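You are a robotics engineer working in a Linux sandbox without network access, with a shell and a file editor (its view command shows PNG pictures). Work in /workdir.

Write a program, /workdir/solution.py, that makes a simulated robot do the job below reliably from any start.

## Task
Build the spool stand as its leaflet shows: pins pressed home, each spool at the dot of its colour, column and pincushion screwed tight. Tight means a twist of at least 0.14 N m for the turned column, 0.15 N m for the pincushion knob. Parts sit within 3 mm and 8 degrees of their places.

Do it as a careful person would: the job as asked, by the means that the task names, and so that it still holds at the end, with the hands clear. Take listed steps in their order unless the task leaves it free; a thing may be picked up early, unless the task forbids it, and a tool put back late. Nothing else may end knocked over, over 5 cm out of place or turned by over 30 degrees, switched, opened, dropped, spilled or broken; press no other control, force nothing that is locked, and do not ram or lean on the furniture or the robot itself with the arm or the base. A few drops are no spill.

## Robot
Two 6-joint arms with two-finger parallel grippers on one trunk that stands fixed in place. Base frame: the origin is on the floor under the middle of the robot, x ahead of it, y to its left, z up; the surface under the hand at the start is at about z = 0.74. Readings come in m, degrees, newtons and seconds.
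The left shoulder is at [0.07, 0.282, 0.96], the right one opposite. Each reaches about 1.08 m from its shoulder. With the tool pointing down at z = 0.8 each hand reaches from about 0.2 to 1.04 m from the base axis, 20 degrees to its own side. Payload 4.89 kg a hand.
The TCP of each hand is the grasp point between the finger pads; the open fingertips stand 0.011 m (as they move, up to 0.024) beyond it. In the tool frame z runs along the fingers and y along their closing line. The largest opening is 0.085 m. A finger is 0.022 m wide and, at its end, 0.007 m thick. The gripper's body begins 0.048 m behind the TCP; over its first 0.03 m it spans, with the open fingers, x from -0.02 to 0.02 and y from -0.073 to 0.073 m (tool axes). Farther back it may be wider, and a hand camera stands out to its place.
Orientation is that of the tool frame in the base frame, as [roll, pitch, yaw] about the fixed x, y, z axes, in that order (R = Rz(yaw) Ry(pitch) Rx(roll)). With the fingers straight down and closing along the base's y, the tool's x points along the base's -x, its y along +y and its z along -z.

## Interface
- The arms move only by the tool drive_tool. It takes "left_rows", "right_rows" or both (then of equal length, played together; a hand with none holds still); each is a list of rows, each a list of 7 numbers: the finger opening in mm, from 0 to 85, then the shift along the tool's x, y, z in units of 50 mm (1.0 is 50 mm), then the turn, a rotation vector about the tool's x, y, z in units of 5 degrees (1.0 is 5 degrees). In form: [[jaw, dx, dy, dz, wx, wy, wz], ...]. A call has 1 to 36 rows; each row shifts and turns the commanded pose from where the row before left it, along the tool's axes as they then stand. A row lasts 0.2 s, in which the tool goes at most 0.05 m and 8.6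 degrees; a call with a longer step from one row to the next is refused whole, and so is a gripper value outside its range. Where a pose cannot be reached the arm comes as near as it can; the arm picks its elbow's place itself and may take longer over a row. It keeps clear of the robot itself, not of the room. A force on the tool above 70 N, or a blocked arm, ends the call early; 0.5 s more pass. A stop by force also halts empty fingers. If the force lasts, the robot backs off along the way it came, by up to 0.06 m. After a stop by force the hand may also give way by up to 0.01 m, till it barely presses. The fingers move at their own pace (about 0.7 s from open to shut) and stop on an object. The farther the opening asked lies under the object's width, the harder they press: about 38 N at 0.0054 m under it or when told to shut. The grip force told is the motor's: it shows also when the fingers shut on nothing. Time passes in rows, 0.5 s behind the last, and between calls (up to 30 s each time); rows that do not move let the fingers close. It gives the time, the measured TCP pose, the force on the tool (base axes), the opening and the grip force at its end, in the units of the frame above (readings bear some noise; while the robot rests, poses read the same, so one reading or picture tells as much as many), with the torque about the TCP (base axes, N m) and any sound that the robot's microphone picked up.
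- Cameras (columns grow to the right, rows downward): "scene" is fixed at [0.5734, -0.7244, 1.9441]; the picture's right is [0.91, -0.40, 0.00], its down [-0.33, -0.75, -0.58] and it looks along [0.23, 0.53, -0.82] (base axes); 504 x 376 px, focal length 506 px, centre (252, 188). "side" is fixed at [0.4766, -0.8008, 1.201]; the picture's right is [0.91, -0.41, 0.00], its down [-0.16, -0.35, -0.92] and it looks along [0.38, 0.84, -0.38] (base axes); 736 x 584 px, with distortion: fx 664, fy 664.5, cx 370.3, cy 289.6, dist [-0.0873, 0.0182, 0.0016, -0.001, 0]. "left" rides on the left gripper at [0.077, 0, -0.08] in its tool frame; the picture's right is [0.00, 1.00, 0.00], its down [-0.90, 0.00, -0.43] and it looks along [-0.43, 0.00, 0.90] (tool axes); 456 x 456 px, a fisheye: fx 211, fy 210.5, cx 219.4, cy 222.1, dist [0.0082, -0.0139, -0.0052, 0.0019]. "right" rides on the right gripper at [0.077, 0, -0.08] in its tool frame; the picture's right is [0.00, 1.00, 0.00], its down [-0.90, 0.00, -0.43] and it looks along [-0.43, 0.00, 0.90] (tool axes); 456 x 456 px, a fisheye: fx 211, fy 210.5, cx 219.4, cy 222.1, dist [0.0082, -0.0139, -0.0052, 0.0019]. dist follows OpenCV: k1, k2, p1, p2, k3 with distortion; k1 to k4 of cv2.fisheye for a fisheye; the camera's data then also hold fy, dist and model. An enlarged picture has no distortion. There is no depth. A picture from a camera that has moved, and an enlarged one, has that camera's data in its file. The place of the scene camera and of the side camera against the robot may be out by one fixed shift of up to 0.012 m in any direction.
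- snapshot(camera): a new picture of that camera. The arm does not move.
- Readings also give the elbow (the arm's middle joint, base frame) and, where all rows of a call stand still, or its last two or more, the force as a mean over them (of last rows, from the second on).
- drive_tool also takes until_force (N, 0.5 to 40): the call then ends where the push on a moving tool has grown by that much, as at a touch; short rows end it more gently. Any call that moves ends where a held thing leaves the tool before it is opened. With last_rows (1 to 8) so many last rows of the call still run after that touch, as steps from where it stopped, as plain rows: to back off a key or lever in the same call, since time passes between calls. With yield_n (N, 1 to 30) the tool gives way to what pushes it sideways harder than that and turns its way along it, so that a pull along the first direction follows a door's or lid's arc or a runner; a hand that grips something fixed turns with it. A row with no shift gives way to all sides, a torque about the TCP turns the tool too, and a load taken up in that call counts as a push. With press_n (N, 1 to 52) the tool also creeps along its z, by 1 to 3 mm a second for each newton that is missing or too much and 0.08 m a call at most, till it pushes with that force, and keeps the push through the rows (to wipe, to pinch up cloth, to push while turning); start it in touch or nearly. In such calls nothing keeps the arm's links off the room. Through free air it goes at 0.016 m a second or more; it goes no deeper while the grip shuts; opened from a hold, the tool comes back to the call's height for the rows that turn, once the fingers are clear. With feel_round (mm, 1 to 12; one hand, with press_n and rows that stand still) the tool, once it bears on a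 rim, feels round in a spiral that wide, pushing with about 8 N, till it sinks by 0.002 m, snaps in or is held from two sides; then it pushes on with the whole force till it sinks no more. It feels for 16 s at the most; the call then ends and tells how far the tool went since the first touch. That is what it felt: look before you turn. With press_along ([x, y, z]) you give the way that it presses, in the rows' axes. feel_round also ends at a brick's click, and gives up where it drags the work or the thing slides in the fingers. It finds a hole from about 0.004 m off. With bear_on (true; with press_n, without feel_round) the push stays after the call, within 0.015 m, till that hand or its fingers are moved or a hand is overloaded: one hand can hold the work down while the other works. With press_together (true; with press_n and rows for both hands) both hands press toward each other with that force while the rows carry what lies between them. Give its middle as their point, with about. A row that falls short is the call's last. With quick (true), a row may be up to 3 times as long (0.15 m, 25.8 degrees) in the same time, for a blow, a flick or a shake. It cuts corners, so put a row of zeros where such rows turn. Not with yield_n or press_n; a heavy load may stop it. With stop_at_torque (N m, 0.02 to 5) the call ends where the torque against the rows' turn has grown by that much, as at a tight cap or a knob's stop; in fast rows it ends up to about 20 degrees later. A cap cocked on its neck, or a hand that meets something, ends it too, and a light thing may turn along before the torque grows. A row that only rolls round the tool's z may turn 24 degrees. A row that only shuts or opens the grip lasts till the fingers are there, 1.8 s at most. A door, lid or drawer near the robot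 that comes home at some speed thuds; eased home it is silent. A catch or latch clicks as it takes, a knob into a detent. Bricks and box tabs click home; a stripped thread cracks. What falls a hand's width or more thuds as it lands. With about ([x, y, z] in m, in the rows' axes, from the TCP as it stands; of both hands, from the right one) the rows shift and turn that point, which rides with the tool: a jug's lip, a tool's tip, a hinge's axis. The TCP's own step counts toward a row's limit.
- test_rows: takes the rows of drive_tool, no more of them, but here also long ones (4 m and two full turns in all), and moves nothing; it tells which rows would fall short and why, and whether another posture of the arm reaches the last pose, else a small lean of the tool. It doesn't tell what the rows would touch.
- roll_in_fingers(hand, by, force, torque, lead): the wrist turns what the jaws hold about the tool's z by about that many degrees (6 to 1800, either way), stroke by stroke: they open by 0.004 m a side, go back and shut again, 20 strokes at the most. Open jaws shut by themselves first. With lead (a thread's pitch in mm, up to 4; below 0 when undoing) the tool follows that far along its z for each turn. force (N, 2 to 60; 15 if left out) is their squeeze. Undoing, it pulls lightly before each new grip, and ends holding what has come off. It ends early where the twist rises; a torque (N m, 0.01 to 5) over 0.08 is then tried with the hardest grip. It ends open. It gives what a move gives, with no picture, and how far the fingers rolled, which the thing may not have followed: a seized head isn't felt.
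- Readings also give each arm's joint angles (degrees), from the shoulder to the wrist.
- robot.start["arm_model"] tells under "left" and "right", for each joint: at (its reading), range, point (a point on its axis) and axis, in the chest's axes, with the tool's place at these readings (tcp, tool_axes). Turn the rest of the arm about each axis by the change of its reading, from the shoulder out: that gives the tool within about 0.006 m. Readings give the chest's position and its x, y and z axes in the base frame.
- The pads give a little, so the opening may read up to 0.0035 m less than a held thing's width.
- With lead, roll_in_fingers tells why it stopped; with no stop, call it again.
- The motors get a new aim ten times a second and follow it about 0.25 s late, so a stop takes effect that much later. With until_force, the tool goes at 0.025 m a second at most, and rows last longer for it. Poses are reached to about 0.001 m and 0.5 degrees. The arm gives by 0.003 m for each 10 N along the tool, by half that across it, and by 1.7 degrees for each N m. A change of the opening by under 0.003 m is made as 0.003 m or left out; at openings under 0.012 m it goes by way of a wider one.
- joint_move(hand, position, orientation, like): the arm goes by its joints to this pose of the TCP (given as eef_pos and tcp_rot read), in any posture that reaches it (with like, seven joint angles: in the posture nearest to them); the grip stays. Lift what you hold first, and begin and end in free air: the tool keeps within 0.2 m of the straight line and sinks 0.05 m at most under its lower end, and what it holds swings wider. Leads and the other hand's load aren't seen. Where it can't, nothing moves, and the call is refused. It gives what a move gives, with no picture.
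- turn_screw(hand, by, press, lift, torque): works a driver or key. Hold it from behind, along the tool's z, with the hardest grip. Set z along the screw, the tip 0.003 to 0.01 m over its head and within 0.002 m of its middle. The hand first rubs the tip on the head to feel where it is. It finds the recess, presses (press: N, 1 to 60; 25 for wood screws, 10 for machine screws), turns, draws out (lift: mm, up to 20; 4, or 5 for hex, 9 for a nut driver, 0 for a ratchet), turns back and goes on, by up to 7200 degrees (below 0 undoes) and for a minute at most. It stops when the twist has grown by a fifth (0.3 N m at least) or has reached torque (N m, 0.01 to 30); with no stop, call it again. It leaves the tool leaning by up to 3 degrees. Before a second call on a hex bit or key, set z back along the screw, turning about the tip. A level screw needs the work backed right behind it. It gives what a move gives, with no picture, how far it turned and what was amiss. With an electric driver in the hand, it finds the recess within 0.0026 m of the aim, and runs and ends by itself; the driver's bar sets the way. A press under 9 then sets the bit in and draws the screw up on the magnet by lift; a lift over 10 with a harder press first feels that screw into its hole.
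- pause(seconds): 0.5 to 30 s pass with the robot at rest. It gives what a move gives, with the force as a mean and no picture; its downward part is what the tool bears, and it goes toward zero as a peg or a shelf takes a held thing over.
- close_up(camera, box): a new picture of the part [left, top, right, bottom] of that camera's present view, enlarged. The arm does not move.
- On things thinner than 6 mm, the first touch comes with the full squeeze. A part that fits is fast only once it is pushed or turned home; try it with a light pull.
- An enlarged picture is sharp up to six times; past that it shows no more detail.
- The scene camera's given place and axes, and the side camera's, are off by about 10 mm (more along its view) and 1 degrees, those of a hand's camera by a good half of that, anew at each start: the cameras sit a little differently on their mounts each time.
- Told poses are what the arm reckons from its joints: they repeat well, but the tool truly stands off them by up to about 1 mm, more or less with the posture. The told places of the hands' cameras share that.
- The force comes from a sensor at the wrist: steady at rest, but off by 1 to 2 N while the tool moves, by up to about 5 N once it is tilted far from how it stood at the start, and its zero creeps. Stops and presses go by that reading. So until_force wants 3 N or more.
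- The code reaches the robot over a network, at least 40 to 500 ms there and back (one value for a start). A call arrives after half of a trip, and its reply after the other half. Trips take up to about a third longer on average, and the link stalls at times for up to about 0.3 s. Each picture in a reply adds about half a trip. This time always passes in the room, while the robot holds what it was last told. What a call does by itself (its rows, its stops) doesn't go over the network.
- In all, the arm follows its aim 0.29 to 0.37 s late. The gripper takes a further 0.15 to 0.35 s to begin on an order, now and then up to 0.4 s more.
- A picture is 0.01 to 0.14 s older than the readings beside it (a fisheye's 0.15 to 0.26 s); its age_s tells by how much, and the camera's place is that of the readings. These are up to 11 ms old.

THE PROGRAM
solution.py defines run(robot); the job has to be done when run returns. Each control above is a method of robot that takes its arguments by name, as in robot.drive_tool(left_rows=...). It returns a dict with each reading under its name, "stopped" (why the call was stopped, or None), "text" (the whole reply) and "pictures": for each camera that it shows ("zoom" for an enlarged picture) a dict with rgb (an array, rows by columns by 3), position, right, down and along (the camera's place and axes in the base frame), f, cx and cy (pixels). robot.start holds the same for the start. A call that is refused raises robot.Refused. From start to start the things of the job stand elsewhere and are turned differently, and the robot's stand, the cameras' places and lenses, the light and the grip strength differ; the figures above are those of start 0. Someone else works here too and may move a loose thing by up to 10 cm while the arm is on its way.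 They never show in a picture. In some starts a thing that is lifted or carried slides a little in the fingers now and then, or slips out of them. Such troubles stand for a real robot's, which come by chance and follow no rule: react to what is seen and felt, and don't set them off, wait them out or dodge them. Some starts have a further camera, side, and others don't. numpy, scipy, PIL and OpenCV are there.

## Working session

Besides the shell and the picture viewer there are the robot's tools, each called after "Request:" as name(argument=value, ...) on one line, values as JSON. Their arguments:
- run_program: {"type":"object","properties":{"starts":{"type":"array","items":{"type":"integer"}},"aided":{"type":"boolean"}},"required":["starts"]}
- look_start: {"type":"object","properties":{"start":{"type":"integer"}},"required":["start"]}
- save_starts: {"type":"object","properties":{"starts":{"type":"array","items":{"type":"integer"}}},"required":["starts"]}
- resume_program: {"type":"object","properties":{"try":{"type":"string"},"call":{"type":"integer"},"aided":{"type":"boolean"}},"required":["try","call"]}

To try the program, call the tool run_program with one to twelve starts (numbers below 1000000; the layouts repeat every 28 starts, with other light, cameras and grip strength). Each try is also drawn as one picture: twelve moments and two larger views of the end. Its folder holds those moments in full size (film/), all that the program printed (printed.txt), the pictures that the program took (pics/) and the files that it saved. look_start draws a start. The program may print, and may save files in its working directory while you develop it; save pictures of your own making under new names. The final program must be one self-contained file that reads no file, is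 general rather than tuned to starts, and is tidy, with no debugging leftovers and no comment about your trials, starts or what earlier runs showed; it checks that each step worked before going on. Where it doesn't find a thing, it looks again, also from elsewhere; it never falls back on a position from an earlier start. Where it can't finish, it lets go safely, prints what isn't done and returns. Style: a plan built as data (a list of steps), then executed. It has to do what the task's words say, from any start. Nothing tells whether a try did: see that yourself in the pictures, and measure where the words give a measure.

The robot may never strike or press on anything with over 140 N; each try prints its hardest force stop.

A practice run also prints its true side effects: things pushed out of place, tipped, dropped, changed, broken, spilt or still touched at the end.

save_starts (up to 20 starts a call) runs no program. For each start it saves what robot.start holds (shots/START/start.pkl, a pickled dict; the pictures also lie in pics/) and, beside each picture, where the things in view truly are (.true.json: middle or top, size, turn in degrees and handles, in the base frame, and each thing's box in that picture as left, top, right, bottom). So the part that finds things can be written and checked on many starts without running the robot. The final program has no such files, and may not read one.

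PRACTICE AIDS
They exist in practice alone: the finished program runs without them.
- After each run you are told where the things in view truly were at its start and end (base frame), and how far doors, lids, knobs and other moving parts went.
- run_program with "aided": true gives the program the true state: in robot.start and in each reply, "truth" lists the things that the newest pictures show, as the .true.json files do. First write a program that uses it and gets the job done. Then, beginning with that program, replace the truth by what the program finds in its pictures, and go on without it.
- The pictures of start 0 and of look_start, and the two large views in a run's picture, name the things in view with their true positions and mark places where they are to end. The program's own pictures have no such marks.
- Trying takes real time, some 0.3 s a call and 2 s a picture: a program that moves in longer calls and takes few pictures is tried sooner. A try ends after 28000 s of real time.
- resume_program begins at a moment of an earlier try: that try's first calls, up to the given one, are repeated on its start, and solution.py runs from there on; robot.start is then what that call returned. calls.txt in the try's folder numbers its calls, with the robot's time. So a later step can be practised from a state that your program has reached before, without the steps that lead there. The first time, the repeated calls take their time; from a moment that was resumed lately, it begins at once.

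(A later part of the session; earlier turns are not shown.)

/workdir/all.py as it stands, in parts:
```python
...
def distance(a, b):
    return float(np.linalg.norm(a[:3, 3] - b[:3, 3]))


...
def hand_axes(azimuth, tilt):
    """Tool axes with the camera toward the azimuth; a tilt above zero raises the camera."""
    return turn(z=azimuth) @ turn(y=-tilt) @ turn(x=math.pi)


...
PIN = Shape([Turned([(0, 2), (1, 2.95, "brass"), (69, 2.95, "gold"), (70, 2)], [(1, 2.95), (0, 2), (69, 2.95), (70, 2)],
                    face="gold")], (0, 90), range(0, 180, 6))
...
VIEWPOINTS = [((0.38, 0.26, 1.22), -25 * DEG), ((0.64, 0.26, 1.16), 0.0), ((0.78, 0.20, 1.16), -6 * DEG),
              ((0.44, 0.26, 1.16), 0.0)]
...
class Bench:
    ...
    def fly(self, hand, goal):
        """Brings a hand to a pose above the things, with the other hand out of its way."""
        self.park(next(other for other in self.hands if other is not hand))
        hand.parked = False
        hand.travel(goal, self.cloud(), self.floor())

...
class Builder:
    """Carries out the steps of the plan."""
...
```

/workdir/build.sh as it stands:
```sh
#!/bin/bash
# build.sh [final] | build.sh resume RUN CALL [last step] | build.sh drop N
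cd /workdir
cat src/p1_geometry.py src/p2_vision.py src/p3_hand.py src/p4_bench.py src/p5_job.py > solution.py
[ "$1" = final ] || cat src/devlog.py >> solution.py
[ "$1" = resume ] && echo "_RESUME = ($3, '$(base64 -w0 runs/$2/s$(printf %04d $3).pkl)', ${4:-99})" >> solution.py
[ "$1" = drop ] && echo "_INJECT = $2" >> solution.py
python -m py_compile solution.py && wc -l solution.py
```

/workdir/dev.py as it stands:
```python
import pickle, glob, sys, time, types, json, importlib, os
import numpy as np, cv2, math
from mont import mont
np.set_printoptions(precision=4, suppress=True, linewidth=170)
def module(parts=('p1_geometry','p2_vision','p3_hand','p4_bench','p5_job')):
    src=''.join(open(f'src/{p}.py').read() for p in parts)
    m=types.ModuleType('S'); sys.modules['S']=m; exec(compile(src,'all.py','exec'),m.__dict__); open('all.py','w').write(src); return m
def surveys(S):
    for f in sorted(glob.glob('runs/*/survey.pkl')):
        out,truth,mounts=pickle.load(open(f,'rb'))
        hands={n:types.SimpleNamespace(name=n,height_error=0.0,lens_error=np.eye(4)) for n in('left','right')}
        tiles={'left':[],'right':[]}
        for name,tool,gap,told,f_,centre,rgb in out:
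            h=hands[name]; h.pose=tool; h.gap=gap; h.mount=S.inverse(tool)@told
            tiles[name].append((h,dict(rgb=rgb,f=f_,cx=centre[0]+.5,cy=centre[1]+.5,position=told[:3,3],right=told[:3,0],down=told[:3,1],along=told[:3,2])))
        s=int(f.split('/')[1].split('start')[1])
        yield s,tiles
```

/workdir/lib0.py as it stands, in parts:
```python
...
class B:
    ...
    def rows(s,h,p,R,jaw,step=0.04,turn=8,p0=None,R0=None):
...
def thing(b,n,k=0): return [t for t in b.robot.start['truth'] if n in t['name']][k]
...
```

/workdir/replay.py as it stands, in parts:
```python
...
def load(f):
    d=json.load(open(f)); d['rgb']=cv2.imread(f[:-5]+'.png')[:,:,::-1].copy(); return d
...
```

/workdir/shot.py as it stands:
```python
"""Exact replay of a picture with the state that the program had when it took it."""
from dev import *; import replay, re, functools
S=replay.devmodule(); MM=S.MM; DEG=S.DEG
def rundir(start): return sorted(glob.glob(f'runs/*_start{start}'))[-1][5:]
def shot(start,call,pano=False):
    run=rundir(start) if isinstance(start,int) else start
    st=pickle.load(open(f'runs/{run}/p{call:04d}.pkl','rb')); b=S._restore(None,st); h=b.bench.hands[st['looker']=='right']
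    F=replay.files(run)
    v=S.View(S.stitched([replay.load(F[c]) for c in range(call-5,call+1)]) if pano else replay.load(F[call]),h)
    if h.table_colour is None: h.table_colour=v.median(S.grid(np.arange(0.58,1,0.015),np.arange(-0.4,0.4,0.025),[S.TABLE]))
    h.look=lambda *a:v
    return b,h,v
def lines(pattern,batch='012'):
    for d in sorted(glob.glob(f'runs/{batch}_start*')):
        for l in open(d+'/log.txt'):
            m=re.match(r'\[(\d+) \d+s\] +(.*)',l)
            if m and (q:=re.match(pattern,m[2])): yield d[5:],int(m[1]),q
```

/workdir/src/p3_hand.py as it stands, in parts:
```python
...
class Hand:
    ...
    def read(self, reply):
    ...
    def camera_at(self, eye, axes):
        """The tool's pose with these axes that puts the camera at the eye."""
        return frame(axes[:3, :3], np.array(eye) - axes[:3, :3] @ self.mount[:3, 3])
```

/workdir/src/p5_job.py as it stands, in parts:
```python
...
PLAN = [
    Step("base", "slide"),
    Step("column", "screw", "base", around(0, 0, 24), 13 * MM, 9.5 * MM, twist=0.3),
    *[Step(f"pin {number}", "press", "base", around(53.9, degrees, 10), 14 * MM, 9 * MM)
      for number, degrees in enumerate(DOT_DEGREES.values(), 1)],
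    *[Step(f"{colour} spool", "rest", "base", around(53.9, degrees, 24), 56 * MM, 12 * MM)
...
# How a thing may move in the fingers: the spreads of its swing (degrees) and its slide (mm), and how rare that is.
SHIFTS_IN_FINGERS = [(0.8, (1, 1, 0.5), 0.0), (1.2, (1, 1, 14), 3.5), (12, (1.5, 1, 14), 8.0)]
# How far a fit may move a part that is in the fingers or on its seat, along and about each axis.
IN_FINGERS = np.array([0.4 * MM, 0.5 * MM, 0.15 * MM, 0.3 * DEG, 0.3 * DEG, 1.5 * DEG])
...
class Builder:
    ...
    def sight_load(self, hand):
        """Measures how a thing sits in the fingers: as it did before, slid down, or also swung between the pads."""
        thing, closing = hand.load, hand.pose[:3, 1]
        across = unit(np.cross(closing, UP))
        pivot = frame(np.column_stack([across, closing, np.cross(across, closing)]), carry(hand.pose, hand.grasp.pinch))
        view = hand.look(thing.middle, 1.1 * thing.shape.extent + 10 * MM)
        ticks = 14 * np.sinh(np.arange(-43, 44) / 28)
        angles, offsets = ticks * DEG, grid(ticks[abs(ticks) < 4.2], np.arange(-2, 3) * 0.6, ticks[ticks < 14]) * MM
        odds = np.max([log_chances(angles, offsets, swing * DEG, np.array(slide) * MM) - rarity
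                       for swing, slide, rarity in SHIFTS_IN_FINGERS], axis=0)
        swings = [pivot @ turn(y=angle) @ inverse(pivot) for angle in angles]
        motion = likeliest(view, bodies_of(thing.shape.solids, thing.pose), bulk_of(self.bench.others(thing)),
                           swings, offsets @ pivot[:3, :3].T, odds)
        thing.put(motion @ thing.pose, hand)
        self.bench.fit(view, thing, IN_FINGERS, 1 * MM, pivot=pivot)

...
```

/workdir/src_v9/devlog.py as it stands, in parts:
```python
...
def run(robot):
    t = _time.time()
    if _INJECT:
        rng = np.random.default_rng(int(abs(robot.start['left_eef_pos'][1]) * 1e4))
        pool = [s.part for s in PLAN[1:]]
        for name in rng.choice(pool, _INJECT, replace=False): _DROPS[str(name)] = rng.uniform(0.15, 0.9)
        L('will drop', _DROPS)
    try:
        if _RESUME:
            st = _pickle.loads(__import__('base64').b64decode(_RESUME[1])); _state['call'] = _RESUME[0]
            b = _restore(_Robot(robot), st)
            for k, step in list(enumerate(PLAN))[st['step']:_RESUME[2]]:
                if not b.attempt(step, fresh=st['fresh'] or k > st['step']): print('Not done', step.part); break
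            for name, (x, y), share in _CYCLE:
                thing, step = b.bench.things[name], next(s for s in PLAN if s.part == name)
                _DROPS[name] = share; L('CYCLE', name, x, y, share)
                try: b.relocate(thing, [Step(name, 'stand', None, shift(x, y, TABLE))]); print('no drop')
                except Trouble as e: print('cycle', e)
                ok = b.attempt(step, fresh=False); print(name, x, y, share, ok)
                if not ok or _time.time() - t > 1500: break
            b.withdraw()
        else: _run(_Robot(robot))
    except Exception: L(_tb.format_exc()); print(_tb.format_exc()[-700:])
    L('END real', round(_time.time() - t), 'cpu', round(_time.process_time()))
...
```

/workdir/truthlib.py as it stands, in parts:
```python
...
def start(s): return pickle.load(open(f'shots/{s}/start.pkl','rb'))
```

```bash
cd /workdir; cat > t_start.py <<'E'
from shot import *
np.set_printoptions(precision=2,suppress=True,linewidth=200)
for f in sorted(glob.glob('shots/*/start.pkl'),key=lambda f:int(f.split('/')[1]))[28:]:
    class R: pass
    R.start=s=pickle.load(open(f,'rb')); b=S.Builder(R); B=b.bench; log=[]
    for h in B.hands:
        def drive(poses,rest=2,free=True,h=h,**k):
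            poses=list(poses); P=np.array([p[:3,3] for p in poses]); first=S.distance(h.aim,poses[0]) if poses else 0
            if poses: log.append((h.name[0],len(poses),round(np.abs(P[:,1]).max(),2),round(P[:,2].min(),2),round(first*1000))); h.aim=h.pose=poses[-1]
        h.drive=drive
    try:
        eye,tilt=S.VIEWPOINTS[0]
        for h in B.hands: B.fly(h,h.camera_at(np.array(eye)*[1,h.side,1],S.hand_axes(math.pi,tilt)))
    except Exception as e: log.append(repr(e))
    print(f[6:9],np.array(s['left_eef_pos']),np.array(s['right_eef_pos']),np.round(s['left_tcp_rot']),np.round(s['right_tcp_rot']),s['left_finger_gap'],log[:2],[l for l in log if isinstance(l,str)])
E
python t_start.py; cat tmp/inh.out; sed -n 1,60p t_mock.py
```

```text
635 [0.6  0.47 1.06] [ 0.59 -0.11  1.02] [180.   0. 180.] [ 180.    0. -180.] 0.0851 [('r', 19, np.float64(0.44), np.float64(1.04), 24), ('l', 11, np.float64(0.47), np.float64(1.08), 17)] []
638 [0.5  0.25 1.05] [ 0.54 -0.15  1.03] [ 180.    0. -180.] [180.  -0. 180.] 0.0851 [('r', 17, np.float64(0.44), np.float64(1.05), 24), ('l', 7, np.float64(0.26), np.float64(1.08), 31)] []
640 [0.37 0.64 1.  ] [ 0.6  -0.2   1.06] [ 180.    0. -180.] [ 180.    0. -180.] 0.0853 [('r', 16, np.float64(0.44), np.float64(1.09), 24), ('l', 16, np.float64(0.64), np.float64(1.01), 12)] []
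700 [0.61 0.4  1.02] [ 0.69 -0.19  0.99] [-180.    0.  180.] [-180.    0. -180.] 0.0852 [('r', 20, np.float64(0.44), np.float64(1.02), 27), ('l', 10, np.float64(0.4), np.float64(1.04), 27)] []
701 [0.53 0.2  1.02] [ 0.59 -0.3   1.03] [180.   0. 180.] [ 180.    0. -180.] 0.0853 [('r', 14, np.float64(0.44), np.float64(1.06), 30), ('l', 8, np.float64(0.26), np.float64(1.05), 34)] []
702 [0.55 0.24 1.05] [ 0.53 -0.17  1.07] [-180.    0.  180.] [180.   0. 180.] 0.0851 [('r', 16, np.float64(0.44), np.float64(1.09), 22), ('l', 7, np.float64(0.26), np.float64(1.08), 36)] []
703 [0.61 0.27 1.  ] [ 0.54 -0.24  1.08] [ 180.    0. -180.] [-180.    0.  180.] 0.0852 [('r', 14, np.float64(0.44), np.float64(1.1), 24), ('l', 9, np.float64(0.27), np.float64(1.04), 36)] []
704 [0.61 0.33 1.02] [ 0.58 -0.25  1.08] [-180.    0. -180.] [-180.    0.  180.] 0.0852 [('r', 14, np.float64(0.44), np.float64(1.1), 25), ('l', 9, np.float64(0.33), np.float64(1.05), 32)] []
705 [0.58 0.25 1.06] [ 0.65 -0.27  1.  ] [-180.    0.  180.] [180.   0. 180.] 0.0853 [('r', 16, np.float64(0.44), np.float64(1.03), 30), ('l', 7, np.float64(0.26), np.float64(1.1), 34)] []
706 [0.59 0.3  1.01] [ 0.56 -0.23  1.02] [180.   0. 180.] [-180.    0.  180.] 0.0852 [('r', 15, np.float64(0.44), np.float64(1.05), 27), ('l', 9, np.float64(0.3), np.float64(1.04), 32)] []
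707 [0.57 0.22 1.09] [ 0.58 -0.19  0.99] [-180.    0. -180.] [-180.    0. -180.] 0.0851 [('r', 17, np.float64(0.44), np.float64(1.02), 27), ('l', 7, np.float64(0.26), np.float64(1.12), 27)] []
708 [0.65 0.35 1.07] [ 0.62 -0.27  1.03] [-180.    0. -180.] [180.   0. 180.] 0.0851 [('r', 16, np.float64(0.44), np.float64(1.06), 26), ('l', 10, np.float64(0.35), np.float64(1.09), 22)] []
709 [0.53 0.29 1.02] [ 0.55 -0.11  1.06] [-180.    0. -180.] [-180.    0. -180.] 0.0853 [('r', 18, np.float64(0.44), np.float64(1.08), 21), ('l', 8, np.float64(0.29), np.float64(1.05), 32)] []
710 [0.63 0.33 1.03] [ 0.53 -0.19  1.09] [180.   0. 180.] [-180.   -0. -180.] 0.0852 [('r', 15, np.float64(0.44), np.float64(1.11), 22), ('l', 10, np.float64(0.33), np.float64(1.05), 27)] []
711 [0.47 0.39 1.05] [ 0.6  -0.17  1.03] [-180.   -0. -180.] [-180.    0.  180.] 0.0853 [('r', 17, np.float64(0.44), np.float64(1.06), 25), ('l', 9, np.float64(0.39), np.float64(1.07), 19)] []
712 [0.62 0.47 1.07] [ 0.54 -0.13  1.06] [-180.   -0. -180.] [180.   0. 180.] 0.0852 [('r', 17, np.float64(0.44), np.float64(1.09), 22), ('l', 11, np.float64(0.47), np.float64(1.09), 17)] []
713 [0.65 0.34 1.09] [ 0.54 -0.16  1.03] [ 180.    0. -180.] [-180.   -0.  180.] 0.0853 [('r', 16, np.float64(0.44), np.float64(1.06), 25), ('l', 9, np.float64(0.34), np.float64(1.11), 22)] []
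714 [0.51 0.22 1.04] [ 0.62 -0.16  1.03] [-180.    0.  180.] [180.  -0. 180.] 0.0852 [('r', 18, np.float64(0.44), np.float64(1.05), 25), ('l', 7, np.float64(0.26), np.float64(1.08), 35)] []
715 [0.66 0.32 1.06] [ 0.59 -0.16  1.08] [180.   0. 180.] [-180.    0. -180.] 0.0851 [('r', 17, np.float64(0.44), np.float64(1.1), 21), ('l', 10, np.float64(0.32), np.float64(1.09), 24)] []
716 [0.56 0.34 1.01] [ 0.58 -0.27  1.06] [180.   0. 180.] [-180.   -0. -180.] 0.0852 [('r', 14, np.float64(0.44), np.float64(1.08), 27), ('l', 9, np.float64(0.34), np.float64(1.04), 29)] []
717 [0.55 0.3  1.06] [ 0.63 -0.23  1.08] [-180.    0.  180.] [-180.    0.  180.] 0.0852 [('r', 16, np.float64(0.44), np.float64(1.1), 24), ('l', 7, np.float64(0.3), np.float64(1.09), 32)] []
718 [0.57 0.26 1.09] [ 0.64 -0.19  1.06] [180.   0. 180.] [-180.    0. -180.] 0.0851 [('r', 18, np.float64(0.44), np.float64(1.08), 23), ('l', 7, np.float64(0.26), np.float64(1.11), 26)] []
719 [0.51 0.34 1.06] [ 0.63 -0.06  0.99] [180.  -0. 180.] [180.   0. 180.] 0.0853 [('r', 22, np.float64(0.44), np.float64(1.01), 24), ('l', 7, np.float64(0.34), np.float64(1.09), 29)] []
026_start622 91 column old [-4.4 -0.7  4. ] 2.1 new [-2.4 -0.8  1.8] [ 0. -0. -0.]
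026_start622 168 pin 1 old [ 8.7 -0.  14. ] 14.5 new [ 3.9 -0.1 12.7] [-1.5 -0.2 -0.1]
026_start622 182 pin 1 old [-7.2 -0.3  4.2] -11.0 new [ 0.2 -0.1  0.5] [-0.3  0.2 -0.2]
026_start622 196 pin 1 old [ 1.1 -0.6 -1.2] 3.0 new [-1.4 -0.3 -0.1] [ 1.  -0.   0.3]
80
"""Runs the whole dev build against a kinematic mock with blank pictures."""
import os, sys, types, time, pickle, math, numpy as np
import t_dry, truthlib
from scipy.spatial.transform import Rotation
os.makedirs('tmp/mock',exist_ok=True)
src=open('solution.py').read(); here=os.getcwd()
def make(s, fails=0):
    fb=t_dry.fake_bench(s); st=truthlib.start(s%28)
    os.chdir('tmp/mock'); S=types.ModuleType('M'); sys.modules['M']=S; exec(compile(src,here+'/solution.py','exec'),S.__dict__)
    class R:
        class Refused(Exception): pass
        start=st; t=0.0; longest=0; turned=0; fails=0
        def __init__(r):
            r.pose={n:S.frame(Rotation.from_euler('xyz',st[n+'_tcp_rot'],degrees=True).as_matrix(),st[n+'_eef_pos']) for n in('left','right')}
            r.gap={'left':.085,'right':.085}; r.fails=fails
        def reply(r,**k):
            d=dict(t=r.t,stopped=None)
            for n,side in(('left',1),('right',-1)):
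                P=r.pose[n]; d[n+'_eef_pos']=list(P[:3,3]); d[n+'_tcp_rot']=list(Rotation.from_matrix(P[:3,:3]).as_euler('xyz',degrees=True))
                d[n+'_ft_force']=[0,0,0]; d[n+'_ft_torque']=[0,0,k.get('tz',0)]; d[n+'_finger_gap']=r.gap[n]; d[n+'_grip_force']=0
                d[n+'_joint angles']=[0]*6+[side*S.posture(side,P)[5]/S.DEG]
            return dict(d,**k)
        def drive_tool(r,**k):
            n='left' if 'left_rows' in k else 'right'; rows=np.array(k[n+'_rows']); side=1 if n=='left' else -1
            assert 1<=len(rows)<=36; mv=S._state.get('move'); out={}
            for row in rows:
                assert np.linalg.norm(row[1:4])<=1.0001, row
                assert np.linalg.norm(row[4:])*5<=(24 if np.abs(row[1:6]).max()<1e-3 else 8.6), row
                r.pose[n]=r.pose[n]@S.shift(*row[1:4]*.05)@S.turn(*row[4:]*5*S.DEG); r.t+=.2
                if S.joints_for(side,r.pose[n],0) is None: print('   out of reach',n,r.pose[n][:3,3],S.posture(side,r.pose[n])/S.DEG)
            r.t+=1; r.gap[n]=rows[-1,0]/1000 or mv.grasp.width
            if k.get('until_force')==4:
                stop={'press':.005,'screw':.005}.get(mv.step.joint,0)
                if r.fails and mv.step.host: r.fails-=1; stop=mv.step.lead_in+.002
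                r.pose[n]=S.raised(r.pose[n],.006+stop); out['stopped']='force'; r.turned=0
            if 'stop_at_torque' in k:
                r.turned+=1
                if r.turned>3: out['stopped']='torque'; r.tz=.08
            if 7.5<k.get('press_n',0)<8.5: r.tz+=.04; out['tz']=r.tz
            if k.get('press_n',0)>15: out['heard']='snap'
            return r.reply(**out)
        def close_up(r,camera,box):
            assert box[2]>box[0] and box[3]>box[1], box
            return dict(pictures=dict(zoom=dict(rgb=np.full((456,456,3),128,np.uint8),f=600.,cx=228,cy=228)))
    S._wrap(S.Builder,'take',lambda b,m:S._state.update(move=m)); S._wrap(S.Builder,'enter',lambda b,m:S._state.update(move=m))
    fit=S.Bench.fit; S.Bench.fit=lambda *a,**k:(fit(*a,**k),True)[1]
    settle=S.settle; S.settle=lambda v,c,t,p,*a:(settle(v,c,t,p,*a),(1.0,p))[1]
    def recognise(b,views,thing,anew): return 1.0,(thing.pose if thing.pose is not None else fb.bench.things[thing.name].pose)
    def rec(b,views,thing,anew):
        sc,p=recognise(b,views,thing,anew); return (sc,p) if p is not None else (0.0,None)
    S.Bench.recognise=rec
    S.View.median=lambda *a:np.array([170.,160,135])
    def calibrate(b,h):
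        for tool in b.calibration_poses(h): b.fly(h,tool)
    S.Bench.calibrate=calibrate
    r=R(); t=time.time(); S.run(r); print(s,'sim',round(r.t),'real',round(time.time()-t),flush=True); os.chdir(here)
for a in sys.argv[1:]: make(int(a.split(':')[0]),int((a+':0').split(':')[1]))
```

```bash
cd /workdir; python - <<'E'
def sub(f,a,b):
    s=open(f).read(); assert s.count(a)==1,(f,a); open(f,'w').write(s.replace(a,b))
j='src/p5_job.py'
sub(j,'''SHIFTS_IN_FINGERS = [(0.8, (1, 1, 0.5), 0.0), (1.2, (1, 1, 14), 3.5), (12, (1.5, 1, 14), 8.0)]
''','''# A pin looks much the same slid or swung, but is too light to swing by its weight.
SHIFTS = [(0.8, (1, 1, 0.5), 0.0), (12, (1.5, 1, 14), 4.5)]
PIN_SHIFTS = [(0.8, (1, 1, 0.5), 0.0), (1.2, (1, 1, 14), 3.5), (12, (1.5, 1, 14), 8.0)]
''')
sub(j,'in SHIFTS_IN_FINGERS], axis=0)','in (PIN_SHIFTS if thing.shape is PIN else SHIFTS)], axis=0)')
s=open('t_mock.py').read()
s=s.replace("if r.fails and mv.step.host: r.fails-=1; stop=mv.step.lead_in+.002","if r.fails and mv.step.joint=='press': r.fails-=1; stop=mv.step.lead_in+(.013 if r.fails%2 else .002)")
s=s.replace("if k.get('press_n',0)>15: out['heard']='snap'","""if k.get('press_n',0)>15:
                r.n=getattr(r,'n',0)+1
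                if r.n not in (2,3,4,5): out['heard']='snap'
            if len(rows)==6 and abs(np.linalg.norm(rows[0,1:4])-.1)<1e-3 and getattr(r,'n',0)==3: out[n+'_mean force']=[0,0,-3]""")
s=s.replace("    r=R(); t=time.time()","    del S.PLAN[5:]\n    r=R(); t=time.time()")
open('t_mock2.py','w').write(s)
E
awk 'length>120' src/p*.py; ./build.sh; timeout 200 python t_mock2.py 19:2 2>&1 | tail -20; cut -c1-130 tmp/mock/log.txt | grep -v "^\[[0-9]* [0-9]*s\]     [lr] \|fit\|recog" | tail -42
```

```text
2022 solution.py
pin 2: the pin 2 sticks but was not heard to go home
The spool stand is built.
19 sim 493 real 41
[81 184s]       left 5.0
[82 187s]       left 5.0
[84 195s]       left 5.0
[91 214s]       left 5.0
[99 236s]       left 5.0
[108 254s]       left 5.0
[108 254s]  release column at [640. 130. 769.]
[111 258s] STEP pin 1
[111 258s]  take pin 1 left slant -15 for press [590.  109.8 750. ]
[123 288s]       left 27.0
[130 300s]       left 16.0
[131 304s]       left 16.0
[132 307s]       left 16.0
[133 311s]       left 16.0
[134 315s]       left 16.0
[135 318s]       left 16.0
[136 322s]       left 16.0
[137 325s]       left 16.0
[143 335s]       left 5.0
[144 338s]       left 5.0
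[145 341s]  release pin 1 at [590.  109.8 750. ]
[148 344s] STEP pin 2
[148 344s]  take pin 2 left slant -15 for press [643.8  76.2 750. ]
[160 372s]       left 5.0
[161 375s]       left 5.0
[163 380s]       left 5.0
[165 384s]    caught True [0. 0. 0.]
[165 384s]  release pin 2 at [643.8  76.2 750. ]
[167 387s] TROUBLE the pin 2 sticks but was not heard to go home
[167 387s] PREPARE
[184 402s] STEP pin 2
[184 402s]  take pin 2 right slant -15 for press [643.8  76.2 750. ]
[192 421s]    caught False [0. 0. 0.]
[199 434s]       left 5.0
[200 436s]       left 5.0
[201 439s]  release pin 2 at [643.8  76.2 750. ]
[204 442s] STEP pin 3
[204 442s]  take pin 3 left slant -15 for press [692.3 117.  750. ]
[217 478s]       left 5.0
[218 480s]       left 5.0
[219 483s]  release pin 3 at [692.3 117.  750. ]
[223 493s] END real 41 cpu 47
```

```bash
cd /workdir; cp -r src src_v10; ./build.sh final; awk 'length>120' solution.py; grep -c "_wrap\|pickle" solution.py
```

```text
1873 solution.py
0
```

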